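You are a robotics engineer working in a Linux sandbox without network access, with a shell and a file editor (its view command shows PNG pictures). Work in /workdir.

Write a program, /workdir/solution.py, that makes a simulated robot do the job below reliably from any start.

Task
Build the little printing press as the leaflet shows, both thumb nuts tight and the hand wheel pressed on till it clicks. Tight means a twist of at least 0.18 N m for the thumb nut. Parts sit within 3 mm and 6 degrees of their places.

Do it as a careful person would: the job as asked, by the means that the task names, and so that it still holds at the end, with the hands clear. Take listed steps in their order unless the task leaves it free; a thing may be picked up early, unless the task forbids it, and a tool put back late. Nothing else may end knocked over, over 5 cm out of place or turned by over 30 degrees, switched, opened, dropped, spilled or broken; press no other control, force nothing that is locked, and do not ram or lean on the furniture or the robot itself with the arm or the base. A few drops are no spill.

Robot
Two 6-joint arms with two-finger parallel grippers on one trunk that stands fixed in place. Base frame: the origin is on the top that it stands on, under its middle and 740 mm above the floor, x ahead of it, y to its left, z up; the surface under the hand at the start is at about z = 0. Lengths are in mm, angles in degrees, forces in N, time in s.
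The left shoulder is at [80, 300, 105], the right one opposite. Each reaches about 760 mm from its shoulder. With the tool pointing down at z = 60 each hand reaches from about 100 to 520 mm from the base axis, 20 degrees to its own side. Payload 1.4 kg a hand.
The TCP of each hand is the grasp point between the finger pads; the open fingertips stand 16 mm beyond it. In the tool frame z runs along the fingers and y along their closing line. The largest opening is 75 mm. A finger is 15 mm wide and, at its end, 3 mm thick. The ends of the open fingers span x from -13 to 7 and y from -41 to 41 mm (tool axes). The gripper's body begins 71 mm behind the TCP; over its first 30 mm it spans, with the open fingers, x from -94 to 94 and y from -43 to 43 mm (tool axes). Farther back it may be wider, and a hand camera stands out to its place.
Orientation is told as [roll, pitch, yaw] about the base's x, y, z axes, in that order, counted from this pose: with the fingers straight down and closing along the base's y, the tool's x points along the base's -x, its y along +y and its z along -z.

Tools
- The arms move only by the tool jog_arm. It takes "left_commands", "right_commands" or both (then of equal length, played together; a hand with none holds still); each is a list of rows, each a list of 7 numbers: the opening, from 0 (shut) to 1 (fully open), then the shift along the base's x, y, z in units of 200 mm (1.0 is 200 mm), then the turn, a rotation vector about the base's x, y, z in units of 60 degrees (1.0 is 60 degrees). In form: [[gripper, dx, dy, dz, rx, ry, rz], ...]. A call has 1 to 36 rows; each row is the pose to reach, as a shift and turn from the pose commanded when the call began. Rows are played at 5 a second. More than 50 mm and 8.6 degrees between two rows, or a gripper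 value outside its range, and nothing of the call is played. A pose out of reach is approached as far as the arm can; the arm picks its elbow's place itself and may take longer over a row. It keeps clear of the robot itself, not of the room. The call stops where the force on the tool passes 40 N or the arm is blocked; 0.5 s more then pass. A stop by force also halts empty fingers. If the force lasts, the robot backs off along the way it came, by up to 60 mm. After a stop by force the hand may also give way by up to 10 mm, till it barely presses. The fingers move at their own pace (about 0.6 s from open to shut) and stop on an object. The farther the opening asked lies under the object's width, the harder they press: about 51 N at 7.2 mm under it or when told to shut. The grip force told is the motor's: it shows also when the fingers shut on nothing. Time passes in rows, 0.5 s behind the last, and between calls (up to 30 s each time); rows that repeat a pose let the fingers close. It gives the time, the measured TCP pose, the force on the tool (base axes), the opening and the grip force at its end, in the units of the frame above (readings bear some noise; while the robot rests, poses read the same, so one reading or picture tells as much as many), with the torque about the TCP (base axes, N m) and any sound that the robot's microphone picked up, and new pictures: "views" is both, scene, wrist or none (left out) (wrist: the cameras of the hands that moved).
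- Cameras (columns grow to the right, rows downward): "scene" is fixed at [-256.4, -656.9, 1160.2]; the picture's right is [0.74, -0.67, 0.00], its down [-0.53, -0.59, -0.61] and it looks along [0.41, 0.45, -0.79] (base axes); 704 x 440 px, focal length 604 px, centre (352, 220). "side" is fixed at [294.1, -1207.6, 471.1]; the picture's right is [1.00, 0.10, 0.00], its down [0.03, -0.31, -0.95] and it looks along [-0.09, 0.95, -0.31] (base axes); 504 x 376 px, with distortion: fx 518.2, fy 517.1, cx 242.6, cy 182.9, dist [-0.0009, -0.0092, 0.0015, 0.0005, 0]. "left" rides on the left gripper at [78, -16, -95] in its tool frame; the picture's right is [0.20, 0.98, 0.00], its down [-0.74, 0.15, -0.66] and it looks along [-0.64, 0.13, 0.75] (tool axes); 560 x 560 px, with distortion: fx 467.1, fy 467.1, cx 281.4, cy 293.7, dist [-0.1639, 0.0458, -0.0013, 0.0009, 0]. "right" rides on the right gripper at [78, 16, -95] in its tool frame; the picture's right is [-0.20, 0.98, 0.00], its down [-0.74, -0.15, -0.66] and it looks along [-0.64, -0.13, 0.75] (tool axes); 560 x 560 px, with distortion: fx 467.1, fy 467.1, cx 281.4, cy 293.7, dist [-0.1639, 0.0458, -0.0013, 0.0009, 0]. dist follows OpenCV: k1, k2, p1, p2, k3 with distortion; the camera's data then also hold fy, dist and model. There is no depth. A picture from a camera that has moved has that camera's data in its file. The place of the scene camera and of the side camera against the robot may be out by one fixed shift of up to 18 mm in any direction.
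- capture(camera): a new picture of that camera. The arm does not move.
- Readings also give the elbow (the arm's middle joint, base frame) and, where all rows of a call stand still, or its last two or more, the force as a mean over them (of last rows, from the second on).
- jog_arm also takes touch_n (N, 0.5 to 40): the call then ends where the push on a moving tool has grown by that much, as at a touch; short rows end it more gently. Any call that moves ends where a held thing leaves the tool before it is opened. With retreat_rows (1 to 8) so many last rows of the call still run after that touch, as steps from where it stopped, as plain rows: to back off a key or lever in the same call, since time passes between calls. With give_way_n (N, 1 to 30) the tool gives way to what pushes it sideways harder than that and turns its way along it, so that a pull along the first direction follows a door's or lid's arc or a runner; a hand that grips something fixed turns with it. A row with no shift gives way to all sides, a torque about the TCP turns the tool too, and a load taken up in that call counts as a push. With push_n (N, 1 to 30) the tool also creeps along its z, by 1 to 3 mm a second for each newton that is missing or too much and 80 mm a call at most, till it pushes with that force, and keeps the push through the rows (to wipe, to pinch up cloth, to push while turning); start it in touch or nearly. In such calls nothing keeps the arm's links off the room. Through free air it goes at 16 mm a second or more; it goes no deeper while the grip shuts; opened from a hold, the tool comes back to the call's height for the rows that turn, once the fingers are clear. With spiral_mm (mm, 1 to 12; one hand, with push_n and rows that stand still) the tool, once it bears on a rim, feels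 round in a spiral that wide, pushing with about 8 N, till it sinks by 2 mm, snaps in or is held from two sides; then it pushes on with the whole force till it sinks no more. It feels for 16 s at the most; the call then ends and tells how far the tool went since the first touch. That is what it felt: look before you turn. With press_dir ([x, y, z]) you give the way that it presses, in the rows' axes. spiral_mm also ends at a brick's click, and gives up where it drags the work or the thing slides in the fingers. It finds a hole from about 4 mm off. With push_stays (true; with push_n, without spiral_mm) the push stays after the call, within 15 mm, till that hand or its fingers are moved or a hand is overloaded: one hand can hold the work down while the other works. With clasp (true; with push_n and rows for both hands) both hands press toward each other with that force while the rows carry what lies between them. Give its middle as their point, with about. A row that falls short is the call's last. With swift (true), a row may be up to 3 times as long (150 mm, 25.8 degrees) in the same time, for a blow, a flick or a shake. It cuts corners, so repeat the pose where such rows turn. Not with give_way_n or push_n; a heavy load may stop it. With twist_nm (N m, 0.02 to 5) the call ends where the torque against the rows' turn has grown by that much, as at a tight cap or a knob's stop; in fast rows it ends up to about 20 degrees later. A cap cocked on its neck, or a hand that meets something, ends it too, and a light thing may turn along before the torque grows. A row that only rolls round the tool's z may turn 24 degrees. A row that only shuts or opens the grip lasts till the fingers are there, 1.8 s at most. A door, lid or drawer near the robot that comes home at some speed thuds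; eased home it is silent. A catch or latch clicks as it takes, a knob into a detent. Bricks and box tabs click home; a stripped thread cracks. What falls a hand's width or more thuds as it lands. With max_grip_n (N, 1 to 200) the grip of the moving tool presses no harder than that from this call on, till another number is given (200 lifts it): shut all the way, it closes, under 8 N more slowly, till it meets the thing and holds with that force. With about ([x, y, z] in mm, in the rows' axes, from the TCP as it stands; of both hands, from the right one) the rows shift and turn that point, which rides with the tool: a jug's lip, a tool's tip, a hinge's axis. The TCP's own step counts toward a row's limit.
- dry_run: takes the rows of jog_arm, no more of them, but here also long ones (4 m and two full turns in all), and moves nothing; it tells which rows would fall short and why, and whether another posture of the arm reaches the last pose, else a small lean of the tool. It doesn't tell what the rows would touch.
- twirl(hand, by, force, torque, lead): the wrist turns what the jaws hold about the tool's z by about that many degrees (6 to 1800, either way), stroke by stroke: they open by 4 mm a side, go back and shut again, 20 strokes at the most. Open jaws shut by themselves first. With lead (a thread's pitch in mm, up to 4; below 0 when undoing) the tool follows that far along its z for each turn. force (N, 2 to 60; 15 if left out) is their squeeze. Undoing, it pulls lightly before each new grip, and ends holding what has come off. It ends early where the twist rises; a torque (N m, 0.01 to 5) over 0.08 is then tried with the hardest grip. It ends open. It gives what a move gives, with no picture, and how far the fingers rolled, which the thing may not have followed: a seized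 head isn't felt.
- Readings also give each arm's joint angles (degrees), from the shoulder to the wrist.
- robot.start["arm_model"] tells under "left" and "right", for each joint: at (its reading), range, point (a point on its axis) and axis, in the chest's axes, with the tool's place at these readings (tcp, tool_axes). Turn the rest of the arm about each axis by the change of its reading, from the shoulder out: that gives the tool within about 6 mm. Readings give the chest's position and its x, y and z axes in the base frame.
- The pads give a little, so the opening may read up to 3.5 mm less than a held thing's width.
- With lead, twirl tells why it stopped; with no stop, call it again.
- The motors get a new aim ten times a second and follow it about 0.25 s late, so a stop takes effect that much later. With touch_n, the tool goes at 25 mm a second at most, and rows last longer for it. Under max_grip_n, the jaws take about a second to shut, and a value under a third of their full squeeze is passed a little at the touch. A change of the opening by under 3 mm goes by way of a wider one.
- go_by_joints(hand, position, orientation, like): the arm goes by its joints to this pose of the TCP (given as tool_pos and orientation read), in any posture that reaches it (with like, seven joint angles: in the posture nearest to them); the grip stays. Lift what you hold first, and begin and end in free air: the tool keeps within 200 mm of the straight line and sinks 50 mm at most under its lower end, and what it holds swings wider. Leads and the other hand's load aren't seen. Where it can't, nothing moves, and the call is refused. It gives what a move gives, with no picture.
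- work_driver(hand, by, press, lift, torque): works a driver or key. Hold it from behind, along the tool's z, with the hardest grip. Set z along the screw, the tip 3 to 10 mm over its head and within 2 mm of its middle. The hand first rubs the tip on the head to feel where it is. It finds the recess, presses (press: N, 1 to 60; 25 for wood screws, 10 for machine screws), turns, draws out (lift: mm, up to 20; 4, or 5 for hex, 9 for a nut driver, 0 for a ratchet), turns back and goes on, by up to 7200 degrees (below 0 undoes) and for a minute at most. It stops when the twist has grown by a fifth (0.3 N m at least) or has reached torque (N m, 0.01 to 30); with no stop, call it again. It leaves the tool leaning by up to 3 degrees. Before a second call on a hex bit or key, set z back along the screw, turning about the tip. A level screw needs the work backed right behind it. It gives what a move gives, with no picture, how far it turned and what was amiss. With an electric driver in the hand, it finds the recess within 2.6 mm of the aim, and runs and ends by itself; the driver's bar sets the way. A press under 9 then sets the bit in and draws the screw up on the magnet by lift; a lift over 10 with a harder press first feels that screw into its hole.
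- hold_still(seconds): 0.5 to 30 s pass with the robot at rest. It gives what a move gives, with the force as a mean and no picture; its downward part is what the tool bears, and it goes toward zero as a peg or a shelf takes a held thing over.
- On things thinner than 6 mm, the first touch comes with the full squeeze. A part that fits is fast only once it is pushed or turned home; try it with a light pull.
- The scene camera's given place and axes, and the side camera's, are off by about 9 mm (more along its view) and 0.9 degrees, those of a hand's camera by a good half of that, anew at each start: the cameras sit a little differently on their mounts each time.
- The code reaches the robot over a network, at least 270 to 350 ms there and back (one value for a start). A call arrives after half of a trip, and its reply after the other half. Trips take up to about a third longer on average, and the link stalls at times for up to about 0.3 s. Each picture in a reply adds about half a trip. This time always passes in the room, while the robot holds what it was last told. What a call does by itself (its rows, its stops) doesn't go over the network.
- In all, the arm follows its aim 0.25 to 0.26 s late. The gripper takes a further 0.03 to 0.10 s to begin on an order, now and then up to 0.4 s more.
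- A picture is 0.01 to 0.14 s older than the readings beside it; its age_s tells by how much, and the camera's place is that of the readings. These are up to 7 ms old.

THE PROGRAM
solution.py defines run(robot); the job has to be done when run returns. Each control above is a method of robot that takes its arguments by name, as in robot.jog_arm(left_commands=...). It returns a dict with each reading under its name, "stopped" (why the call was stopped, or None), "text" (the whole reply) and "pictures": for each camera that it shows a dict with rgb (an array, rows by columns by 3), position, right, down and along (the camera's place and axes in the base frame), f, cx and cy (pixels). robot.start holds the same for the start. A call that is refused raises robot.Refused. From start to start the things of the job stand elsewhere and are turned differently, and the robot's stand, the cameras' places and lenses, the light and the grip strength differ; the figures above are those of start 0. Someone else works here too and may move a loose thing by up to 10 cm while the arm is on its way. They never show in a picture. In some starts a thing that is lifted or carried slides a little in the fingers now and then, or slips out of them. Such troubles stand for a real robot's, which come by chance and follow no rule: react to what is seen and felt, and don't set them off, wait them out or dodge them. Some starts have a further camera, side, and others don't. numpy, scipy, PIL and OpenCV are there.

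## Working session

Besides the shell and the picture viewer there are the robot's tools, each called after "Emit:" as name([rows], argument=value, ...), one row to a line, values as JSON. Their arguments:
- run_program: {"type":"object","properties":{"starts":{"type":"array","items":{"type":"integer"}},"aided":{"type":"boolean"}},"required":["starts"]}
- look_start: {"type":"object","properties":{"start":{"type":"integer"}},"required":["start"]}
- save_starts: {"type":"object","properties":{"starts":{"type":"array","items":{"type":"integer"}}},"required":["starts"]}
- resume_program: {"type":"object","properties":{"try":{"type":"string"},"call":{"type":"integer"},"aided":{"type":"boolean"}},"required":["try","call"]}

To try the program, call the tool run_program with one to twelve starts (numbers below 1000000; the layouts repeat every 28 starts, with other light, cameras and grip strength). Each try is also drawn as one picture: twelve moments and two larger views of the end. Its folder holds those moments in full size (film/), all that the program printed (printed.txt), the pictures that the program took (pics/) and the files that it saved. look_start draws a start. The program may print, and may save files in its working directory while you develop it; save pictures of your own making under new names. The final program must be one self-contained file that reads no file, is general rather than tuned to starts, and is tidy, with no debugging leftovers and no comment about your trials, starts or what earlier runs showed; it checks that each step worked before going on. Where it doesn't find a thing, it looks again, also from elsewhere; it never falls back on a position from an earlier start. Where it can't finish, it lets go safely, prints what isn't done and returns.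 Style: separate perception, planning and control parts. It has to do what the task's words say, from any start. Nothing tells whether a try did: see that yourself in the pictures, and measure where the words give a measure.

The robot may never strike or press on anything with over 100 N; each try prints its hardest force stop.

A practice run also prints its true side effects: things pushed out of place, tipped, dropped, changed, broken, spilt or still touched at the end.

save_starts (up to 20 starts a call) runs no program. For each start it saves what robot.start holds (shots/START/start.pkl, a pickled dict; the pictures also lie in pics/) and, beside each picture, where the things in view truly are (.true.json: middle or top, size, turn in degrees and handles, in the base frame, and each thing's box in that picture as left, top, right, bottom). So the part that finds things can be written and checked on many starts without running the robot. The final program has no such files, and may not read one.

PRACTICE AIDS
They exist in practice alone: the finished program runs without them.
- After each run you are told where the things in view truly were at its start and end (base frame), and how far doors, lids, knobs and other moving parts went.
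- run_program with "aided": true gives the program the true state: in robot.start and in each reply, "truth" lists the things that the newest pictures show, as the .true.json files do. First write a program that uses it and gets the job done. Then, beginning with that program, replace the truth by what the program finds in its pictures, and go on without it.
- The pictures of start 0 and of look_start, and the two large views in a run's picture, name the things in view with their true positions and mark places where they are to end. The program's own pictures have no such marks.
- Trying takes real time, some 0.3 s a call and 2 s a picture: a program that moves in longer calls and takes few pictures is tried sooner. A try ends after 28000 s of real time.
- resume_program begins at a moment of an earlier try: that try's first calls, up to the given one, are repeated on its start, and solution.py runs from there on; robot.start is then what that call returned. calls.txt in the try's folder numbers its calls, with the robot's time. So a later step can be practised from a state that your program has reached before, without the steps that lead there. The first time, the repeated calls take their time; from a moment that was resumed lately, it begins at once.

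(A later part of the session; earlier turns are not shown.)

Emit:
run_program(starts=[132,133,134,136,137,139,140,143,145,150,156,124], aided=true)

```text
start 132: the program ran to its end; ended at 2694 s after 829 calls; force stops 0; side effects: none; picture: runs/031_start132/film.png
truly, at the start (base frame, mm): press frame middle [201.0, 69.0, 73.0], turned 9.0 degrees; brass lower bearing middle [321.0, 285.0, 18.0], turned -115.0 degrees; white upper bearing middle [291.0, -69.0, 26.0], turned 21.0 degrees; brass lower bearing middle [182.0, 250.0, 18.0], turned 126.0 degrees; white upper bearing middle [432.0, 55.0, 26.0], turned 72.0 degrees; steel roller middle [240.0, 286.0, 22.0], turned 179.0 degrees; black rubber roller middle [234.0, -124.0, 22.0], turned 179.0 degrees; press bed middle [323.0, 493.0, 23.0], turned 36.0 degrees; red felt pad middle [390.0, 338.0, 16.0], turned -91.0 degrees; teal top bridge middle [410.0, -252.0, 18.0], turned -91.0 degrees; thumb nut middle [264.0, 183.0, 14.0], turned 133.0 degrees; thumb nut middle [304.0, -157.0, 14.0], turned 33.0 degrees; red hand wheel middle [285.0, -297.0, 33.0], turned -1.0 degrees; grey work board middle [425.0, 83.0, 7.0], turned -91.0 degrees; leaflet middle [584.0, 80.0, 139.0], turned -91.0 degrees; yellow t-shirt middle [351.0, -589.0, 33.0]
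truly, at the end (base frame, mm): press frame middle [201.0, 69.0, 73.0], turned 10.0 degrees; white upper bearing middle [291.0, -69.0, 26.0], turned 21.0 degrees; brass lower bearing middle [156.0, 61.0, 42.0], turned 9.0 degrees; white upper bearing middle [432.0, 54.0, 26.0], turned 72.0 degrees; steel roller middle [202.0, 69.0, 47.0], turned -81.0 degrees; black rubber roller middle [234.0, -124.0, 22.0], turned 179.0 degrees; press bed middle [198.0, 85.0, 74.0], turned 11.0 degrees; red felt pad middle [389.0, 338.0, 16.0], turned -91.0 degrees; teal top bridge middle [410.0, -252.0, 18.0], turned -91.0 degrees; thumb nut middle [305.0, -158.0, 14.0], turned 33.0 degrees; red hand wheel middle [285.0, -297.0, 33.0], turned -1.0 degrees; yellow t-shirt middle [351.0, -589.0, 33.0]; grey work board middle [425.0, 83.0, 7.0], turned -91.0 degrees

start 133: the program ran to its end; ended at 2243 s after 805 calls; force stops 0; side effects: none; picture: runs/031_start133/film.png
truly, at the start (base frame, mm): press frame middle [224.0, 163.0, 73.0], turned -41.0 degrees; brass lower bearing middle [475.0, 81.0, 18.0], turned -175.0 degrees; white upper bearing middle [436.0, 240.0, 26.0], turned -78.0 degrees; brass lower bearing middle [453.0, 304.0, 18.0], turned 149.0 degrees; white upper bearing middle [520.0, -83.0, 26.0], turned 129.0 degrees; steel roller middle [241.0, 369.0, 22.0], turned -176.0 degrees; black rubber roller middle [270.0, -40.0, 22.0], turned -176.0 degrees; press bed middle [358.0, 582.0, 25.0], turned 98.0 degrees; red felt pad middle [385.0, 434.0, 16.0], turned -86.0 degrees; teal top bridge middle [457.0, -152.0, 18.0], turned -86.0 degrees; thumb nut middle [219.0, -33.0, 14.0], turned -118.0 degrees; thumb nut middle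 [291.0, -148.0, 14.0], turned -141.0 degrees; red hand wheel middle [336.0, -207.0, 33.0], turned 4.0 degrees; grey work board middle [443.0, 183.0, 7.0], turned -86.0 degrees; yellow t-shirt middle [351.0, -489.0, 33.0]; leaflet middle [601.0, 194.0, 139.0], turned -86.0 degrees
truly, at the end (base frame, mm): press frame middle [224.0, 164.0, 73.0], turned -41.0 degrees; brass lower bearing middle [189.0, 194.0, 41.0], turned -41.0 degrees; white upper bearing middle [258.0, 134.0, 103.0], turned -40.0 degrees; brass lower bearing middle [258.0, 133.0, 42.0], turned -41.0 degrees; white upper bearing middle [189.0, 194.0, 103.0], turned 139.0 degrees; steel roller middle [224.0, 163.0, 47.0], turned 49.0 degrees; black rubber roller middle [231.0, 158.0, 89.0], turned -132.0 degrees; press bed middle [223.0, 164.0, 74.0], turned -41.0 degrees; red felt pad middle [224.0, 163.0, 71.0], turned -41.0 degrees; teal top bridge middle [224.0, 164.0, 128.0], turned -41.0 degrees; thumb nut middle [244.0, 118.0, 140.0], turned -33.0 degrees; thumb nut middle [291.0, -148.0, 14.0], turned -141.0 degrees; red hand wheel middle [336.0, -207.0, 33.0], turned 4.0 degrees; yellow t-shirt middle [351.0, -489.0, 33.0]; grey work board middle [443.0, 183.0, 7.0], turned -86.0 degrees; leaflet middle [601.0, 194.0, 139.0], turned -86.0 degrees

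start 134: the program ran to its end; ended at 2401 s after 889 calls; force stops 0; side effects: none; picture: runs/031_start134/film.png
truly, at the start (base frame, mm): press frame middle [387.0, 204.0, 73.0], turned -77.0 degrees; brass lower bearing middle [215.0, 16.0, 18.0], turned 109.0 degrees; white upper bearing middle [263.0, -310.0, 26.0], turned -46.0 degrees; brass lower bearing middle [202.0, 131.0, 18.0], turned 107.0 degrees; white upper bearing middle [444.0, 40.0, 26.0], turned -19.0 degrees; steel roller middle [231.0, 325.0, 22.0], turned -177.0 degrees; black rubber roller middle [252.0, -84.0, 22.0], turned -177.0 degrees; press bed middle [295.0, 587.0, 20.0], turned -29.0 degrees; red felt pad middle [376.0, 388.0, 16.0], turned -87.0 degrees; teal top bridge middle [437.0, -200.0, 18.0], turned -87.0 degrees; thumb nut middle [518.0, -198.0, 14.0], turned 72.0 degrees; thumb nut middle [199.0, -125.0, 14.0], turned -79.0 degrees; red hand wheel middle [315.0, -253.0, 33.0], turned 3.0 degrees; grey work board middle [429.0, 135.0, 7.0], turned -87.0 degrees; yellow t-shirt middle [351.0, -589.0, 33.0]; leaflet middle [588.0, 143.0, 139.0], turned -87.0 degrees
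truly, at the end (base frame, mm): press frame middle [387.0, 205.0, 73.0], turned -77.0 degrees; brass lower bearing middle [377.0, 250.0, 42.0], turned 103.0 degrees; white upper bearing middle [397.0, 160.0, 103.0], turned 103.0 degrees; brass lower bearing middle [397.0, 161.0, 42.0], turned 103.0 degrees; white upper bearing middle [376.0, 250.0, 103.0], turned 103.0 degrees; steel roller middle [387.0, 206.0, 47.0], turned 13.0 degrees; black rubber roller middle [389.0, 196.0, 89.0], turned -167.0 degrees; press bed middle [387.0, 206.0, 74.0], turned -77.0 degrees; red felt pad middle [387.0, 206.0, 71.0], turned -76.0 degrees; teal top bridge middle [386.0, 206.0, 128.0], turned -77.0 degrees; thumb nut middle [376.0, 156.0, 140.0], turned 95.0 degrees; thumb nut middle [397.0, 255.0, 140.0], turned -43.0 degrees; red hand wheel middle [404.0, 133.0, 89.0], turned 14.0 degrees; yellow t-shirt middle [351.0, -589.0, 33.0]; grey work board middle [429.0, 135.0, 7.0], turned -87.0 degrees; leaflet middle [588.0, 144.0, 139.0], turned -87.0 degrees

start 136: the program ran to its end; ended at 2726 s after 1028 calls; force stops 0; side effects: none; picture: runs/031_start136/film.png
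truly, at the start (base frame, mm): press frame middle [411.0, 142.0, 73.0], turned 104.0 degrees; brass lower bearing middle [284.0, 55.0, 18.0], turned 80.0 degrees; white upper bearing middle [225.0, 97.0, 26.0], turned -98.0 degrees; brass lower bearing middle [197.0, 217.0, 18.0], turned 104.0 degrees; white upper bearing middle [339.0, 20.0, 26.0], turned 109.0 degrees; steel roller middle [250.0, 368.0, 22.0], turned -178.0 degrees; black rubber roller middle [266.0, -41.0, 22.0], turned -178.0 degrees; press bed middle [295.0, 614.0, 21.0], turned -15.0 degrees; red felt pad middle [396.0, 429.0, 16.0], turned -88.0 degrees; teal top bridge middle [449.0, -159.0, 18.0], turned -88.0 degrees; thumb nut middle [198.0, 139.0, 14.0], turned 126.0 degrees; thumb nut middle [220.0, -71.0, 14.0], turned -118.0 degrees; red hand wheel middle [326.0, -211.0, 33.0], turned 2.0 degrees; grey work board middle [445.0, 176.0, 7.0], turned -88.0 degrees; leaflet middle [604.0, 182.0, 139.0], turned -88.0 degrees; yellow t-shirt middle [351.0, -589.0, 33.0]
truly, at the end (base frame, mm): press frame middle [411.0, 142.0, 73.0], turned 104.0 degrees; brass lower bearing middle [400.0, 186.0, 42.0], turned 104.0 degrees; white upper bearing middle [400.0, 187.0, 103.0], turned -76.0 degrees; brass lower bearing middle [422.0, 97.0, 42.0], turned 104.0 degrees; white upper bearing middle [422.0, 98.0, 103.0], turned 104.0 degrees; steel roller middle [411.0, 141.0, 47.0], turned 14.0 degrees; black rubber roller middle [409.0, 153.0, 89.0], turned 13.0 degrees; press bed middle [412.0, 142.0, 74.0], turned -76.0 degrees; red felt pad middle [412.0, 142.0, 71.0], turned -76.0 degrees; teal top bridge middle [411.0, 142.0, 128.0], turned -76.0 degrees; thumb nut middle [401.0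, 92.0, 140.0], turned 119.0 degrees; thumb nut middle [420.0, 191.0, 140.0], turned -46.0 degrees; red hand wheel middle [394.0, 215.0, 89.0], turned -166.0 degrees; yellow t-shirt middle [351.0, -589.0, 33.0]; grey work board middle [445.0, 176.0, 7.0], turned -88.0 degrees; leaflet middle [604.0, 182.0, 139.0], turned -88.0 degrees

start 137: the program ran to its end; ended at 2657 s after 1035 calls; force stops 0; side effects: none; picture: runs/031_start137/film.png
truly, at the start (base frame, mm): press frame middle [361.0, 9.0, 73.0], turned 166.0 degrees; brass lower bearing middle [393.0, 217.0, 18.0], turned 105.0 degrees; white upper bearing middle [161.0, 200.0, 26.0], turned -118.0 degrees; brass lower bearing middle [291.0, 402.0, 18.0], turned 76.0 degrees; white upper bearing middle [487.0, -222.0, 26.0], turned 44.0 degrees; steel roller middle [236.0, 313.0, 22.0], turned 179.0 degrees; black rubber roller middle [231.0, -97.0, 22.0], turned 179.0 degrees; press bed middle [369.0, 541.0, 17.0], turned -24.0 degrees; red felt pad middle [385.0, 366.0, 16.0], turned -91.0 degrees; teal top bridge middle [407.0, -224.0, 18.0], turned -91.0 degrees; thumb nut middle [419.0, 164.0, 14.0], turned -49.0 degrees; thumb nut middle [205.0, -233.0, 14.0], turned 3.0 degrees; red hand wheel middle [282.0, -269.0, 33.0], turned -1.0 degrees; grey work board middle [422.0, 110.0, 7.0], turned -91.0 degrees; leaflet middle [580.0, 108.0, 139.0], turned -91.0 degrees; yellow t-shirt middle [301.0, -539.0, 33.0]
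truly, at the end (base frame, mm): press frame middle [362.0, 15.0, 73.0], turned 169.0 degrees; brass lower bearing middle [318.0, 24.0, 42.0], turned -11.0 degrees; white upper bearing middle [317.0, 23.0, 103.0], turned -10.0 degrees; white upper bearing middle [408.0, 6.0, 103.0], turned 169.0 degrees; steel roller middle [363.0, 16.0, 47.0], turned 79.0 degrees; black rubber roller middle [354.0, 16.0, 89.0], turned 79.0 degrees; press bed middle [363.0, 16.0, 74.0], turned -11.0 degrees; red felt pad middle [362.0, 15.0, 71.0], turned 169.0 degrees; teal top bridge middle [362.0, 16.0, 128.0], turned 170.0 degrees; thumb nut middle [321.0, 44.0, 140.0], turned -108.0 degrees; thumb nut middle [404.0, -14.0, 140.0], turned 81.0 degrees; red hand wheel middle [290.0, 28.0, 89.0], turned -100.0 degrees; yellow t-shirt middle [301.0, -539.0, 33.0]; grey work board middle [421.0, 111.0, 7.0], turned -91.0 degrees; leaflet middle [579.0, 109.0, 139.0], turned -91.0 degrees

start 139: the program ran to its end; ended at 2318 s after 891 calls; force stops 0; side effects: none; picture: runs/031_start139/film.png
truly, at the start (base frame, mm): press frame middle [359.0, 134.0, 73.0], turned 91.0 degrees; brass lower bearing middle [201.0, 423.0, 18.0], turned 121.0 degrees; white upper bearing middle [314.0, -256.0, 26.0], turned 56.0 degrees; brass lower bearing middle [336.0, 16.0, 18.0], turned 55.0 degrees; white upper bearing middle [513.0, -83.0, 26.0], turned -125.0 degrees; steel roller middle [269.0, 379.0, 22.0], turned 177.0 degrees; black rubber roller middle [250.0, -30.0, 22.0], turned 177.0 degrees; press bed middle [405.0, 615.0, 20.0], turned -168.0 degrees; red felt pad middle [420.0, 428.0, 16.0], turned -93.0 degrees; teal top bridge middle [422.0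, -163.0, 18.0], turned -93.0 degrees; thumb nut middle [181.0, 55.0, 14.0], turned 102.0 degrees; thumb nut middle [296.0, -107.0, 14.0], turned 95.0 degrees; red hand wheel middle [296.0, -204.0, 33.0], turned -3.0 degrees; grey work board middle [448.0, 171.0, 7.0], turned -93.0 degrees; leaflet middle [606.0, 164.0, 139.0], turned -93.0 degrees; yellow t-shirt middle [351.0, -589.0, 33.0]
truly, at the end (base frame, mm): press frame middle [360.0, 135.0, 73.0], turned 91.0 degrees; brass lower bearing middle [361.0, 89.0, 42.0], turned -89.0 degrees; white upper bearing middle [360.0, 89.0, 103.0], turned 90.0 degrees; brass lower bearing middle [360.0, 181.0, 42.0], turned 91.0 degrees; white upper bearing middle [359.0, 181.0, 103.0], turned -89.0 degrees; steel roller middle [361.0, 134.0, 47.0], turned 1.0 degrees; black rubber roller middle [359.0, 144.0, 89.0], turned 0.0 degrees; press bed middle [361.0, 135.0, 74.0], turned 91.0 degrees; red felt pad middle [361.0, 135.0, 71.0], turned -89.0 degrees; teal top bridge middle [359.0, 134.0, 128.0], turned -89.0 degrees; thumb nut middle [380.0, 181.0, 140.0], turned -179.0 degrees; thumb nut middle [340.0, 89.0, 140.0], turned 55.0 degrees; red hand wheel middle [359.0, 208.0, 89.0], turned -179.0 degrees; yellow t-shirt middle [351.0, -589.0, 33.0]; grey work board middle [448.0, 171.0, 7.0], turned -93.0 degrees; leaflet middle [607.0, 164.0, 139.0], turned -93.0 degrees

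start 140: the program ran to its end; ended at 2340 s after 898 calls; force stops 0; side effects: none; picture: runs/031_start140/film.png
truly, at the start (base frame, mm): press frame middle [300.0, 75.0, 73.0], turned -180.0 degrees; brass lower bearing middle [114.0, -2.0, 15.0], turned -21.0 degrees; white upper bearing middle [359.0, -168.0, 26.0], turned 154.0 degrees; brass lower bearing middle [302.0, 461.0, 18.0], turned 3.0 degrees; white upper bearing middle [234.0, -293.0, 26.0], turned -142.0 degrees; steel roller middle [210.0, 219.0, 22.0], turned 179.0 degrees; black rubber roller middle [205.0, -191.0, 22.0], turned 179.0 degrees; press bed middle [346.0, 365.0, 25.0], turned 92.0 degrees; red felt pad middle [359.0, 272.0, 16.0], turned -91.0 degrees; teal top bridge middle [381.0, -318.0, 18.0], turned -91.0 degrees; thumb nut middle [115.0, -92.0, 10.0], turned 51.0 degrees; thumb nut middle [322.0, -405.0, 14.0], turned 103.0 degrees; red hand wheel middle [256.0, -363.0, 33.0], turned -1.0 degrees; grey work board middle [396.0, 17.0, 7.0], turned -91.0 degrees; leaflet middle [554.0, 14.0, 139.0], turned -91.0 degrees; yellow t-shirt middle [351.0, -689.0, 33.0]
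truly, at the end (base frame, mm): press frame middle [299.0, 76.0, 73.0], turned -180.0 degrees; brass lower bearing middle [253.0, 76.0, 42.0], turned 0.0 degrees; white upper bearing middle [253.0, 76.0, 103.0], turned -180.0 degrees; brass lower bearing middle [345.0, 76.0, 42.0], turned -180.0 degrees; white upper bearing middle [345.0, 76.0, 103.0], turned 0.0 degrees; steel roller middle [300.0, 75.0, 47.0], turned -90.0 degrees; black rubber roller middle [290.0, 76.0, 89.0], turned 90.0 degrees; press bed middle [298.0, 76.0, 74.0], turned -1.0 degrees; red felt pad middle [300.0, 77.0, 71.0], turned 179.0 degrees; teal top bridge middle [298.0, 77.0, 128.0], turned 0.0 degrees; thumb nut middle [345.0, 55.0, 140.0], turned 138.0 degrees; thumb nut middle [253.0, 97.0, 140.0], turned -109.0 degrees; red hand wheel middle [225.0, 76.0, 89.0], turned -89.0 degrees; yellow t-shirt middle [351.0, -689.0, 33.0]

start 143: the program ran to its end; ended at 2463 s after 918 calls; force stops 0; side effects: none; picture: runs/031_start143/film.png
truly, at the start (base frame, mm): press frame middle [300.0, 125.0, 73.0], turned 142.0 degrees; brass lower bearing middle [145.0, 283.0, 16.0], turned 102.0 degrees; white upper bearing middle [174.0, 71.0, 26.0], turned 89.0 degrees; brass lower bearing middle [448.0, 120.0, 18.0], turned 101.0 degrees; white upper bearing middle [322.0, -244.0, 26.0], turned -102.0 degrees; steel roller middle [231.0, 293.0, 22.0], turned -177.0 degrees; black rubber roller middle [253.0, -116.0, 22.0], turned -177.0 degrees; press bed middle [370.0, 495.0, 24.0], turned 140.0 degrees; red felt pad middle [377.0, 356.0, 16.0], turned -87.0 degrees; teal top bridge middle [437.0, -232.0, 18.0], turned -87.0 degrees; thumb nut middle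 [397.0, -105.0, 14.0], turned -10.0 degrees; thumb nut middle [218.0, -225.0, 14.0], turned -134.0 degrees; red hand wheel middle [316.0, -284.0, 33.0], turned 3.0 degrees; grey work board middle [430.0, 104.0, 7.0], turned -87.0 degrees; leaflet middle [588.0, 112.0, 139.0], turned -87.0 degrees; yellow t-shirt middle [351.0, -689.0, 33.0]
truly, at the end (base frame, mm): press frame middle [301.0, 125.0, 73.0], turned 142.0 degrees; brass lower bearing middle [265.0, 153.0, 42.0], turned -38.0 degrees; white upper bearing middle [265.0, 154.0, 103.0], turned 142.0 degrees; brass lower bearing middle [338.0, 96.0, 42.0], turned 142.0 degrees; white upper bearing middle [337.0, 97.0, 103.0], turned -38.0 degrees; steel roller middle [302.0, 124.0, 47.0], turned 52.0 degrees; black rubber roller middle [293.0, 131.0, 89.0], turned 51.0 degrees; press bed middle [303.0, 126.0, 74.0], turned 142.0 degrees; red felt pad middle [301.0, 126.0, 71.0], turned -39.0 degrees; teal top bridge middle [301.0, 126.0, 128.0], turned 142.0 degrees; thumb nut middle [278.0, 170.0, 140.0], turned -7.0 degrees; thumb nut middle [325.0, 80.0, 140.0], turned -174.0 degrees; red hand wheel middle [242.0, 171.0, 89.0], turned 51.0 degrees; yellow t-shirt middle [351.0, -689.0, 33.0]; grey work board middle [430.0, 104.0, 7.0], turned -87.0 degrees

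start 145: the program ran to its end; ended at 2963 s after 1140 calls; force stops 0; side effects: none; picture: runs/031_start145/film.png
truly, at the start (base frame, mm): press frame middle [404.0, 198.0, 73.0], turned 97.0 degrees; brass lower bearing middle [271.0, 86.0, 18.0], turned -30.0 degrees; white upper bearing middle [128.0, -7.0, 14.0], turned 100.0 degrees; brass lower bearing middle [144.0, 217.0, 14.0], turned 111.0 degrees; white upper bearing middle [192.0, 140.0, 26.0], turned 6.0 degrees; steel roller middle [240.0, 387.0, 22.0], turned -179.0 degrees; black rubber roller middle [245.0, -23.0, 22.0], turned -179.0 degrees; press bed middle [377.0, 572.0, 23.0], turned -130.0 degrees; red felt pad middle [388.0, 443.0, 16.0], turned -89.0 degrees; teal top bridge middle [424.0, -146.0, 18.0], turned -89.0 degrees; thumb nut middle [200.0, 211.0, 14.0], turned -31.0 degrees; thumb nut middle [394.0, 301.0, 14.0], turned -12.0 degrees; red hand wheel middle [301.0, -194.0, 33.0], turned 1.0 degrees; grey work board middle [431.0, 189.0, 7.0], turned -89.0 degrees; leaflet middle [589.0, 191.0, 139.0], turned -89.0 degrees; yellow t-shirt middle [351.0, -589.0, 33.0]
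truly, at the end (base frame, mm): press frame middle [403.0, 198.0, 73.0], turned 97.0 degrees; brass lower bearing middle [408.0, 153.0, 42.0], turned 97.0 degrees; white upper bearing middle [408.0, 152.0, 103.0], turned -83.0 degrees; brass lower bearing middle [398.0, 244.0, 42.0], turned -83.0 degrees; white upper bearing middle [397.0, 244.0, 103.0], turned 97.0 degrees; steel roller middle [404.0, 198.0, 47.0], turned 7.0 degrees; black rubber roller middle [401.0, 207.0, 89.0], turned 7.0 degrees; press bed middle [402.0, 199.0, 74.0], turned 97.0 degrees; red felt pad middle [400.0, 195.0, 71.0], turned -83.0 degrees; teal top bridge middle [402.0, 199.0, 128.0], turned -84.0 degrees; thumb nut middle [387.0, 150.0, 140.0], turned 23.0 degrees; thumb nut middle [418.0, 247.0, 140.0], turned 35.0 degrees; red hand wheel middle [394.0, 271.0, 89.0], turned -173.0 degrees; yellow t-shirt middle [351.0, -589.0, 33.0]; grey work board middle [431.0, 189.0, 7.0], turned -89.0 degrees; leaflet middle [589.0, 190.0, 139.0], turned -89.0 degrees

start 150: the program ran to its end; ended at 2329 s after 880 calls; force stops 0; side effects: none; picture: runs/031_start150/film.png
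truly, at the start (base frame, mm): press frame middle [307.0, 89.0, 73.0], turned 153.0 degrees; brass lower bearing middle [459.0, 9.0, 18.0], turned 56.0 degrees; white upper bearing middle [422.0, -131.0, 26.0], turned 6.0 degrees; brass lower bearing middle [446.0, 214.0, 18.0], turned 40.0 degrees; white upper bearing middle [223.0, -334.0, 26.0], turned -5.0 degrees; steel roller middle [237.0, 258.0, 22.0], turned -177.0 degrees; black rubber roller middle [256.0, -151.0, 22.0], turned -177.0 degrees; press bed middle [328.0, 495.0, 21.0], turned 43.0 degrees; red felt pad middle [382.0, 320.0, 16.0], turned -87.0 degrees; teal top bridge middle [440.0, -268.0, 18.0], turned -87.0 degrees; thumb nut middle [361.0, -54.0, 14.0], turned -117.0 degrees; thumb nut middle [537.0, -246.0, 14.0], turned 175.0 degrees; red hand wheel middle [318.0, -320.0, 33.0], turned 3.0 degrees; grey work board middle [434.0, 67.0, 7.0], turned -87.0 degrees; leaflet middle [593.0, 75.0, 139.0], turned -87.0 degrees; yellow t-shirt middle [351.0, -639.0, 33.0]
truly, at the end (base frame, mm): press frame middle [307.0, 90.0, 73.0], turned 153.0 degrees; brass lower bearing middle [267.0, 110.0, 42.0], turned 153.0 degrees; white upper bearing middle [348.0, 69.0, 103.0], turned -27.0 degrees; brass lower bearing middle [349.0, 69.0, 42.0], turned -28.0 degrees; white upper bearing middle [266.0, 111.0, 103.0], turned 153.0 degrees; steel roller middle [308.0, 89.0, 47.0], turned 63.0 degrees; black rubber roller middle [298.0, 96.0, 89.0], turned 63.0 degrees; press bed middle [307.0, 90.0, 74.0], turned -27.0 degrees; red felt pad middle [306.0, 91.0, 71.0], turned 153.0 degrees; teal top bridge middle [307.0, 91.0, 128.0], turned -27.0 degrees; thumb nut middle [276.0, 129.0,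 140.0], turned -173.0 degrees; thumb nut middle [339.0, 50.0, 140.0], turned -139.0 degrees; red hand wheel middle [240.0, 125.0, 89.0], turned 62.0 degrees; yellow t-shirt middle [351.0, -639.0, 33.0]; grey work board middle [434.0, 67.0, 7.0], turned -87.0 degrees

start 156: the program ran to its end; ended at 2984 s after 1147 calls; force stops 0; side effects: none; picture: runs/031_start156/film.png
truly, at the start (base frame, mm): press frame middle [174.0, 188.0, 73.0], turned 177.0 degrees; brass lower bearing middle [196.0, 368.0, 18.0], turned 161.0 degrees; white upper bearing middle [414.0, 251.0, 26.0], turned -170.0 degrees; brass lower bearing middle [200.0, 460.0, 18.0], turned 48.0 degrees; white upper bearing middle [195.0, 26.0, 26.0], turned -25.0 degrees; steel roller middle [256.0, 392.0, 22.0], turned 178.0 degrees; black rubber roller middle [238.0, -18.0, 22.0], turned 178.0 degrees; press bed middle [404.0, 614.0, 22.0], turned 30.0 degrees; red felt pad middle [406.0, 441.0, 16.0], turned -92.0 degrees; teal top bridge middle [411.0, -150.0, 18.0], turned -92.0 degrees; thumb nut middle [363.0, 178.0, 14.0], turned 75.0 degrees; thumb nut middle [276.0, 236.0, 14.0], turned -40.0 degrees; red hand wheel middle [285.0, -191.0, 33.0], turned -2.0 degrees; grey work board middle [435.0, 184.0, 7.0], turned -92.0 degrees; leaflet middle [594.0, 177.0, 139.0], turned -92.0 degrees; yellow t-shirt middle [351.0, -589.0, 33.0]
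truly, at the end (base frame, mm): press frame middle [174.0, 190.0, 73.0], turned 176.0 degrees; brass lower bearing middle [220.0, 187.0, 42.0], turned -4.0 degrees; white upper bearing middle [219.0, 187.0, 103.0], turned 176.0 degrees; brass lower bearing middle [128.0, 194.0, 41.0], turned -4.0 degrees; white upper bearing middle [128.0, 193.0, 103.0], turned -4.0 degrees; steel roller middle [174.0, 190.0, 47.0], turned 86.0 degrees; black rubber roller middle [162.0, 190.0, 89.0], turned 86.0 degrees; press bed middle [175.0, 191.0, 74.0], turned -4.0 degrees; red felt pad middle [173.0, 191.0, 71.0], turned 176.0 degrees; teal top bridge middle [174.0, 191.0, 128.0], turned -4.0 degrees; thumb nut middle [218.0, 166.0, 140.0], turned 98.0 degrees; thumb nut middle [129.0, 215.0, 140.0], turned -25.0 degrees; red hand wheel middle [98.0, 195.0, 89.0], turned 86.0 degrees; yellow t-shirt middle [351.0, -589.0, 33.0]; grey work board middle [436.0, 185.0, 7.0], turned -92.0 degrees; leaflet middle [594.0, 178.0, 139.0], turned -92.0 degrees

start 124: the program ran to its end; ended at 2111 s after 753 calls; force stops 0; side effects: none; picture: runs/031_start124/film.png
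truly, at the start (base frame, mm): press frame middle [228.0, 183.0, 73.0], turned -160.0 degrees; brass lower bearing middle [423.0, 455.0, 18.0], turned 23.0 degrees; white upper bearing middle [207.0, 34.0, 26.0], turned 129.0 degrees; brass lower bearing middle [239.0, 318.0, 18.0], turned -152.0 degrees; white upper bearing middle [267.0, 67.0, 26.0], turned 81.0 degrees; steel roller middle [285.0, 342.0, 22.0], turned 180.0 degrees; black rubber roller middle [284.0, -68.0, 22.0], turned 180.0 degrees; press bed middle [265.0, 496.0, 21.0], turned 103.0 degrees; red felt pad middle [434.0, 396.0, 16.0], turned -90.0 degrees; teal top bridge middle [461.0, -194.0, 18.0], turned -90.0 degrees; thumb nut middle [542.0, -145.0, 14.0], turned -146.0 degrees; thumb nut middle [462.0, 145.0, 14.0], turned -38.0 degrees; red hand wheel middle [337.0, -240.0, 33.0], turned 0.0 degrees; grey work board middle [473.0, 141.0, 7.0], turned -90.0 degrees; leaflet middle [632.0, 140.0, 139.0], turned -90.0 degrees
truly, at the end (base frame, mm): press frame middle [227.0, 183.0, 73.0], turned -160.0 degrees; white upper bearing middle [183.0, 167.0, 103.0], turned -160.0 degrees; brass lower bearing middle [270.0, 199.0, 42.0], turned -160.0 degrees; white upper bearing middle [270.0, 198.0, 103.0], turned -160.0 degrees; steel roller middle [227.0, 184.0, 47.0], turned 110.0 degrees; black rubber roller middle [217.0, 179.0, 89.0], turned 110.0 degrees; press bed middle [227.0, 184.0, 74.0], turned -160.0 degrees; red felt pad middle [227.0, 184.0, 71.0], turned -161.0 degrees; teal top bridge middle [227.0, 183.0, 128.0], turned -160.0 degrees; thumb nut middle [177.0, 187.0, 140.0], turned -84.0 degrees; thumb nut middle [277.0, 179.0, 140.0], turned -125.0 degrees; red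 hand wheel middle [156.0, 157.0, 89.0], turned -69.0 degrees; yellow t-shirt middle [351.0, -589.0, 33.0]; grey work board middle [473.0, 141.0, 7.0], turned -90.0 degrees
```

```bash
cd /workdir; for s in 132 133 134 136 137 139 140 143 145 150 156 124; do echo "== $s"; grep -E '!!|CRASH|PRINT|END|NOWAY' runs/031_start$s/dev.txt | grep -v "PRINT Setback" | cut -c1-420; done
```

```text
== 132
[386 493/2198s]   !! the bed is not to be found
[532 801/2817s]   !! the bed is not to be found
[679 1144/3572s]   !! the bed is not to be found
[827 1540/4336s]   !! the bed is not to be found
[827 1540/4336s]   !! the bed could not be built in
[827 1540/4336s] PRINT Stopped, as the bed could not be built in. Not done: bed, felt pad, black roller, white bearing, white bearing, bridge, thumb nut, thumb nut, hand wheel.
[829 1541/4347s] END white:loose brass[0.3,-0.1,0.5]/-1/0 white:loose steel[1.0,-0.2,0.0]/-1/90 black:loose bed[-0.2,16.3,0.2]/1/0 felt :loose bridg:loose thumb:loose thumb:loose hand :loose
== 133
[439 177/1818s]   !! the left arm stopped: left hand out of reach, approached as far as the arm can
[461 179/1903s]   !! the left arm stopped: left hand out of reach, approached as far as the arm can
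[484 182/1985s]   !! the left arm stopped: left hand out of reach, approached as far as the arm can
[764 398/2976s]   !! the thumb nut is not down on the bridge
[777 407/3020s]   !! the hands find no way to move the thumb nut
[790 414/3060s]   !! the hands find no way to move the thumb nut
[803 421/3102s]   !! the hands find no way to move the thumb nut
[803 421/3102s]   !! the thumb nut could not be built in
[803 421/3102s] PRINT Stopped, as the thumb nut could not be built in. Not done: thumb nut, thumb nut, hand wheel.
[805 421/3108s] END brass[-0.1,-0.3,-0.5]/0/0 white[-0.7,-0.3,-0.5]/1/0 brass[-0.0,-1.1,0.5]/0/0 white[-0.1,-0.3,-0.5]/0/0 steel[0.7,-0.8,0.0]/0/90 black[-0.8,0.1,0.0]/-1/90 bed[-0.8,-0.7,0.2]/0/0 felt [0.7,-0.8,0.2]/0/0 bridg[-0.0,-0.0,0.1]/0/0 thumb[-0.7,-0.6,0.2]/0/0 thumb:loose hand :loose
== 134
[108 95/794s]   !! the brass bearing is not in its place
[887 257/3524s] PRINT The press is built.
[889 257/3530s] END brass[-0.1,0.4,0.5]/0/0 white[0.1,-0.4,-0.5]/0/0 brass[-0.9,-0.2,0.5]/0/0 white[-0.3,-0.6,-0.5]/0/0 steel[-1.0,0.2,-0.0]/0/90 black[-0.8,-0.1,-0.0]/0/90 bed[-1.0,0.2,0.1]/0/0 felt [-1.0,0.2,0.1]/1/0 bridg[-1.2,-0.7,0.1]/0/0 thumb[-0.7,-0.7,0.1]/0/0 thumb[-0.5,-0.0,0.1]/0/0 hand [-0.6,0.4,-0.0]/1/90
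== 136
[511 209/2017s]   !! the left arm stopped: stopped in row 9 (left hand): the held thing left the tool; the commanded pose is now the measured one
[1026 300/3829s] PRINT The press is built.
[1028 301/3836s] END brass[-0.6,0.0,0.5]/0/0 white[0.3,-0.2,-0.5]/0/0 brass[-0.3,0.2,0.5]/0/0 white[0.6,-0.0,-0.5]/0/0 steel[-1.0,0.2,-0.0]/-0/90 black[1.2,-0.7,-0.0]/-1/90 bed[-0.2,-1.0,0.1]/0/0 felt [-0.2,-1.0,0.1]/0/0 bridg[-0.0,0.0,0.1]/0/0 thumb[-0.1,0.8,0.1]/0/0 thumb[-0.6,0.4,0.1]/0/0 hand [0.3,-1.2,-0.0]/0/90
== 137
[836 238/3111s]   !! the thumb nut does not go in
[1033 273/3942s] PRINT The press is built.
[1035 273/3949s] END brass[-1.1,-0.4,0.5]/0/0 white[-0.3,0.7,-0.5]/1/0 brass[-0.7,-0.9,0.5]/0/0 white[-0.9,0.1,-0.5]/0/0 steel[-0.8,-1.2,0.0]/0/90 black[-2.0,0.5,0.0]/0/90 bed[-0.8,-1.2,0.2]/0/0 felt [0.0,0.0,0.2]/0/0 bridg[0.2,-1.0,0.1]/1/0 thumb[-0.2,0.4,0.2]/0/0 thumb[-0.8,-0.5,0.2]/0/0 hand [-1.4,1.0,0.0]/1/90
== 139
[139 109/875s]   !! the left arm stopped: stopped in row 14 (left hand): the held thing left the tool; the commanded pose is now the measured one
[889 297/3272s] PRINT The press is built.
[891 297/3277s] END brass[-0.0,-0.2,0.5]/0/0 white[0.0,0.8,-0.5]/-1/0 brass[-0.0,-0.8,0.5]/0/0 white[0.0,0.2,-0.5]/0/0 steel[-1.0,-1.0,-0.0]/0/90 black[-1.0,0.8,-0.0]/-1/90 bed[-0.0,-1.0,0.1]/0/0 felt [-0.0,-1.0,0.1]/0/0 bridg[-1.0,1.0,0.1]/0/0 thumb[-0.4,0.2,0.1]/0/0 thumb[0.4,-0.2,0.1]/0/0 hand [-1.6,-0.3,-0.0]/0/90
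== 140
[895 290/3419s] PRINT The press is built.
[898 291/3425s] END brass[0.0,-0.0,0.5]/0/0 white[0.0,-0.0,-0.5]/0/0 brass[0.0,0.0,0.5]/0/0 white[0.0,0.0,-0.5]/0/0 steel[-1.0,1.0,0.0]/0/90 black[-1.0,-0.0,0.0]/-0/90 bed[1.0,0.0,0.2]/-1/0 felt [-1.0,-1.0,0.2]/-1/0 bridg[1.0,-1.0,0.1]/0/0 thumb[0.0,0.0,0.2]/0/0 thumb[0.0,-0.0,0.2]/0/0 hand [-0.6,-0.0,0.0]/1/90
== 143
[916 285/3697s] PRINT The press is built.
[918 285/3701s] END brass[-0.4,0.1,0.5]/0/0 white[0.2,-0.7,-0.5]/0/1 brass[-1.0,0.1,0.5]/0/0 white[0.4,-0.1,-0.5]/0/0 steel[-1.4,0.2,-0.0]/0/90 black[-0.0,0.2,-0.0]/-1/90 bed[-1.0,-2.0,0.1]/0/0 felt [0.6,-0.8,0.1]/-1/0 bridg[0.6,-0.8,0.1]/0/0 thumb[-0.2,-0.3,0.1]/0/0 thumb[-0.6,-0.3,0.1]/0/0 hand [0.2,0.1,-0.0]/-1/90
== 145
[163 258/1218s]   !! the left arm stopped: stopped in row 1 (left hand): the held thing left the tool; the commanded pose is now the measured one
[1138 465/4375s]   !! not all parts lie in their places
[1138 465/4375s] PRINT Stopped, as not all parts lie in their places. Not done: felt pad.
[1140 465/4378s] END brass[0.7,0.5,0.5]/0/0 white[-0.3,0.6,-0.5]/0/0 brass[0.3,-0.6,0.5]/0/0 white[0.4,0.3,-0.5]/0/0 steel[-0.1,-1.0,-0.0]/0/90 black[-0.8,0.9,-0.0]/0/90 bed[1.1,0.9,0.1]/0/0 felt [-2.6,3.3,0.1]/0/0 bridg[1.1,0.9,0.1]/-1/0 thumb[0.3,0.7,0.1]/0/0 thumb[0.8,0.1,0.1]/0/0 hand [-1.0,0.0,-0.0]/0/90
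== 150
[357 157/1531s]   !! the black roller is not in its place
[878 268/3390s] PRINT The press is built.
[880 268/3395s] END brass[-1.3,0.3,0.5]/0/0 white[-0.1,0.1,-0.5]/0/0 brass[-1.0,-0.4,0.5]/-1/0 white[0.1,-0.1,-0.5]/0/0 steel[-1.3,0.4,0.0]/0/90 black[0.7,-1.3,0.0]/0/90 bed[0.0,0.0,0.2]/0/0 felt [1.3,-0.4,0.2]/0/0 bridg[0.5,-0.9,0.1]/0/0 thumb[-0.7,0.3,0.2]/0/0 thumb[-0.7,0.1,0.2]/0/0 hand [1.0,-0.8,0.0]/-1/90
== 156
[152 103/875s]   !! the brass bearing has slipped out of the fingers
[1145 271/4373s] PRINT The press is built.
[1147 271/4377s] END brass[-0.1,-0.2,0.5]/0/0 white[0.9,-0.1,-0.5]/0/0 brass[0.2,-0.8,-0.5]/0/0 white[0.1,0.2,-0.5]/0/0 steel[0.0,-0.0,0.0]/0/90 black[2.0,0.8,0.0]/0/90 bed[-0.9,-1.1,0.2]/0/0 felt [1.1,-0.9,0.2]/0/0 bridg[0.1,-1.0,0.1]/0/0 thumb[0.4,-0.1,0.2]/0/0 thumb[0.6,-0.8,0.2]/0/0 hand [1.6,0.3,0.0]/0/90
== 124
[662 221/2759s]   !! the right arm stopped: right hand out of reach, approached as far as the arm can
[751 243/3024s] PRINT The press is built.
[753 243/3028s] END brass[0.5,-1.0,-0.5]/0/0 white[0.8,-0.0,-0.5]/0/0 brass[0.1,-0.3,0.5]/0/0 white[0.5,0.6,-0.5]/0/0 steel[-0.3,-0.9,0.0]/-0/90 black[0.8,0.3,0.0]/-0/90 bed[-0.3,-0.9,0.2]/0/0 felt [-0.3,-0.9,0.2]/-1/0 bridg[0.0,0.0,0.1]/0/0 thumb[-0.4,0.1,0.2]/0/0 thumb[0.4,-0.1,0.2]/0/0 hand [1.0,0.1,0.0]/1/90
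```

```bash
cd /workdir; sed -n '/BEGIN bed0/,/!!/p' runs/031_start132/dev.txt | grep -v " spot " | cut -c1-230 | head -40; grep " spot " runs/031_start132/dev.txt | sed -n '1,400p' | grep "bed" | head -30 | cut -c1-150
```

```text
[188 122/1025s] BEGIN bed0
[192 123/1042s]  p60 examine bed 2 0.69 676 [ 0.4  0.3 -0.3 -0.8  1.1 -0.2]
[192 124/1043s]  p60 plan ['l tcp[271. 580.  30.] lean4 w12 q[49. 29. 89. 66.  2. 15.] g[-2. 89. 24.]', 'l tcp[192. 170.  87.] lean8 w12 q[-41. -13. 124.  68.  -6. -48.] g[-2. 89. 24.]']
[195 124/1052s]  p61 pregrasp 0.67 189 [ 1.5  1.8 -0.1 -0.2  0.8  0.2]
[201 124/1063s]  p61 closed 11.6 12 [-0.4  0.4 -0.2 -0.1  0.   0.2]
[204 124/1071s]  p62 in hand 0.65 128 [-0.4 -0.   1.1  0.4 -1.1  0.3] 11.6
[204 124/1071s]  p62 plan ['l tcp[192. 170.  88.] lean6 w12 q[-41. -12. 123.  69.  -5. -48.] g[-3. 89. 25.]']
[207 125/1087s]  p63 in hand 0.64 131 [-0.   0.5  0.5  0.3 -0.1  0.4] 11.6
[207 125/1087s]  p63 frame 0.68 94 [-0.1  0.1  0.1  0.   0.   0.2]
[213 126/1108s]  p64 in hand 0.63 129 [ 1.2 -0.5 -3.5  1.2  0.3 -1.3] 12.3
[213 126/1108s]  p64 frame 0.7 130 [-0.4  0.3 -0.3  0.1 -0.   0.1]
[219 126/1137s]  p64 tap [0. 0. 0.] 2.7 -33.3 [ 7.6 13.3  0. ]
[225 127/1158s]  p65 in hand 0.55 108 [ 0.9  0.1  0.3 -2.4 -0.9  0.2] 11.8
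[225 127/1158s]  p65 frame 0.8 117 [-0.5 -0.   0.2  0.1  0.1  0.1]
[231 127/1178s]  p65 set [0. 0. 0.] 3.51 [ 0.1 -2.   0. ]
[237 127/1197s]  p65 set [-0.   1.2  0. ] 2.83 [ 1.2 -1.2  0. ]
[243 127/1217s]  p65 set [-0.8  1.9  0. ] 2.28 [-0.1  0.8  0. ]
[243 127/1217s]  p65 release 2.28 [-0.1  0.8  0. ]
[251 132/1249s]  p67 examine bed 2 0.15 437 [-3.2  2.1 50.3 -0.  -4.1 -0.2]
[386 493/2198s]   !! the bed is not to be found
[63 53/346s]  p0 spot [123. 305.  16.] 0 [('bed', np.float64(0.0))]
[63 53/346s]  p0 spot [  43. -335.   16.] 0 [('bed', np.float64(0.0))]
[63 55/357s]  p0 spot [327. 513.  16.] 0 [('bed', np.float64(0.77))]
[266 141/1304s]  p74 spot [128.  211.7  16. ] 0 [('bed', np.float64(0.0))]
[266 141/1304s]  p74 spot [140.  283.7  16. ] 0 [('bed', np.float64(0.0))]
[266 143/1307s]  p74 spot [ 36.  143.7  16. ] 0 [('bed', np.float64(0.0))]
[266 144/1309s]  p74 spot [176.  203.7  16. ] 0 [('bed', np.float64(0.0))]
[266 145/1310s]  p74 spot [184.  251.7  16. ] 0 [('bed', np.float64(0.0))]
[266 147/1312s]  p74 spot [112.  111.7  16. ] 0 [('bed', np.float64(0.0))]
[266 148/1314s]  p74 spot [212.   95.7  16. ] 0 [('bed', np.float64(0.0))]
[266 150/1317s]  p74 spot [128.   31.7  16. ] 0 [('bed', np.float64(0.0))]
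[266 152/1320s]  p74 spot [128.  211.7  16. ] 1 [('bed', np.float64(0.0))]
[266 152/1322s]  p74 spot [140.  283.7  16. ] 1 [('bed', np.float64(0.0))]
[266 154/1326s]  p74 spot [ 36.  143.7  16. ] 1 [('bed', np.float64(0.0))]
[266 155/1329s]  p74 spot [176.  203.7  16. ] 1 [('bed', np.float64(0.0))]
[266 157/1332s]  p74 spot [184.  251.7  16. ] 1 [('bed', np.float64(0.0))]
[266 159/1337s]  p74 spot [112.  111.7  16. ] 1 [('bed', np.float64(0.0))]
[266 161/1341s]  p74 spot [212.   95.7  16. ] 1 [('bed', np.float64(0.0))]
[266 164/1343s]  p74 spot [128.   31.7  16. ] 1 [('bed', np.float64(0.0))]
[266 169/1349s]  p74 spot [128.  211.7  16. ] 2 [('bed', np.float64(0.0))]
[266 172/1352s]  p74 spot [140.  283.7  16. ] 2 [('bed', np.float64(0.08))]
[266 177/1359s]  p74 spot [ 36.  143.7  16. ] 2 [('bed', np.float64(0.0))]
[266 182/1364s]  p74 spot [176.  203.7  16. ] 2 [('bed', np.float64(0.0))]
[266 186/1369s]  p74 spot [184.  251.7  16. ] 2 [('bed', np.float64(0.0))]
[266 193/1376s]  p74 spot [112.  111.7  16. ] 2 [('bed', np.float64(0.0))]
[266 199/1384s]  p74 spot [212.   95.7  16. ] 2 [('bed', np.float64(0.0))]
[266 206/1391s]  p74 spot [128.   31.7  16. ] 2 [('bed', np.float64(0.0))]
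[290 219/1495s]  p84 spot [124.  203.7  16. ] 0 [('bed', np.float64(0.0))]
[290 221/1497s]  p84 spot [208.   99.7  16. ] 0 [('bed', np.float64(0.0))]
[290 223/1500s]  p84 spot [ 40.  143.7  16. ] 0 [('bed', np.float64(0.0))]
```

```bash
cd /workdir; sed -n '/BEGIN thumb0/,/could not/p' runs/031_start133/dev.txt | grep -v " spot \| turn " | cut -c1-200 | head -40; echo; sed -n '/BEGIN white0/,/DONE white1/p' runs/031_start133/dev.txt | cut -c1-260 | grep -E "plan|!!|BEGIN"
```

```text
[542 192/2147s] BEGIN thumb0
[546 194/2157s]  p129 examine thumb nut 2 0.67 230 [ 0.3 -0.4 -0.2 -2.3 -1.7  2.9]
[546 194/2157s]  p129 plan ['l tcp[199. -46.  27.] lean12 w25 q[-65.  20. 101.  52.  14.  77.] g[-4.  0. 21.]', 'l tcp[229. 101. 153.] lean15 w25 q[-44.  -8. 104.  68.  -2. -17.] g[-4.  0. 21.]']
[549 194/2162s]  p130 pregrasp 0.62 130 [ 0.2  0.5  1.2 -0.6  0.7 -0.2]
[554 195/2167s]  p130 closed 24.4 25 [-0.1  0.8 -0.9  0.   0.2  0. ]
[557 195/2172s]  p131 in hand 0.74 86 [-2.  -0.  -1.2  0.4 -3.9 -0.1] 24.4
[557 195/2172s]  p131 plan ['l tcp[228. 101. 152.] lean11 w25 q[-44.  -4. 101.  72.  -1. -17.] g[-4. -0. 20.]']
[560 195/2181s]  p132 in hand 0.71 89 [-0.1  0.1  0.1 -0.1 -0.1  0. ] 24.3
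[560 195/2181s]  p132 frame 0.79 102 [ 0.4  0.   0.   0.1  0.  -0. ]
[563 196/2187s]  p133 in hand 0.72 86 [ 0.1 -0.1 -0.1  0.3 -0.1 -0.1] 24.3
[563 196/2187s]  p133 frame 0.81 81 [ 0.3  0.1 -0.1 -0.   0.  -0. ]
[565 196/2192s]  p133 tap [-3. -0. -0.] 1.5 0.5 [-3.2 -0.3  0. ]
[569 196/2200s]  p133 tap [3. 0. 0.] 1.5 -0.1 [ 2.9 -0.   0. ]
[571 196/2205s]  p133 tap [0. 0. 0.] 1.5 -2.3 [ 0.2 -0.   0. ]
[572 196/2212s]  p133 release 6.06 [0.2 0.1 0. ]
[580 198/2226s]  p135 examine thumb nut 2 0.64 232 [ -0.1  -0.5   6.5  -2.4   1.6 -14.1]
[580 198/2226s]  p135 sits [ 0.3 -0.   6.5] 2.92
[580 198/2226s]  p135 strokes left 150 0.0
[583 199/2231s]  p136 frame 0.78 269 [ 0.1 -0.2  0.3  0.1  0.1 -0.1]
[626 201/2466s]  p138 examine thumb nut 2 0.54 210 [  0.4   0.3  -6.6   2.1  -2.1 -16.4]
[628 204/2473s]  p139 examine thumb nut 3 0.41 338 [  0.3   0.3  -6.7   2.   -2.1 -15.7]
[630 207/2481s]  p140 examine thumb nut 4 0.37 468 [  0.4   0.3  -6.8   2.   -2.  -15.6]
[762 397/2971s]  p200 examine thumb nut 2 0.48 380 [-0.2 -2.6 -3.1 -7.2 -0.3  3.5]
[764 398/2976s]  p201 examine thumb nut 3 0.45 570 [ 0.2 -2.6 -2.6 -5.1  0.4  0.7]
[764 398/2976s]   !! the thumb nut is not down on the bridge
[764 398/2976s] PRINT Setback with the thumb nut: the thumb nut is not down on the bridge.
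[770 399/2993s]  p203 examine frame 2 0.63 430 [-0.2 -0.4  0.6 -0.1 -0.   0.1]
[775 401/3007s]  p205 examine thumb nut 2 0.45 380 [-1.   1.2 -0.2 -4.1  1.2  5.4]
[777 401/3012s]  p206 examine thumb nut 3 0.46 570 [-0.9  1.9 -0.2 -5.7  0.4  5.3]
[777 407/3020s]  p206 plan None
[777 407/3020s]   !! the hands find no way to move the thumb nut
[777 407/3020s] PRINT Setback with the thumb nut: the hands find no way to move the thumb nut.
[783 409/3038s]  p208 examine frame 2 0.64 428 [ 0.2 -0.1  0.  -0.  -0.  -0.1]
[788 411/3052s]  p210 examine thumb nut 2 0.47 371 [-0.8 -1.9 -1.4 -2.1 -3.6  8.4]
[790 411/3057s]  p211 examine thumb nut 3 0.45 563 [-1.  -2.6 -1.7 -1.4 -2.5  7. ]
[790 414/3060s]  p211 plan None
[790 414/3060s]   !! the hands find no way to move the thumb nut
[790 414/3060s] PRINT Setback with the thumb nut: the hands find no way to move the thumb nut.
[796 416/3079s]  p213 examine frame 2 0.65 429 [ 0.  -0.1  0.1 -0.  -0.1  0. ]
[801 417/3093s]  p215 examine thumb nut 2 0.47 373 [ 0.4  1.5  0.6  0.5 -3.  -0.4]

[325 151/1470s] BEGIN white0
[329 156/1495s]  p84 plan ['l tcp[431. 207.  46.] lean0 w19 q[ -6.  35.  78.  68.   2. -18.] g[-0.  1. 40.]', 'l tcp[247. 113. 123.] lean0 w19 q[-30.  -2. 107.  75.   2. -78.] g[-0.  1. 40.]']
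[342 157/1520s]  p86 plan ['l tcp[246. 113. 123.] lean0 w19 q[-30.  -2. 107.  75.   3. -77.] g[ 0.  2. 40.]']
[359 161/1580s] BEGIN white1
[364 163/1598s]  p92 plan ['r tcp[ 486. -126.   46.] lean38 w19 q[ 22.  30.  90.  24. -12. -10.] g[-0.  8. 40.]', 'r tcp[177. 173. 123.] lean38 w19 q[79. 29. 73. 45. 16. 28.] g[-0.  8. 40.]']
[381 164/1628s]  p94 plan ['r tcp[176. 173. 121.] lean38 w19 q[79. 28. 75. 43. 16. 28.] g[ 0.  9. 38.]']
```

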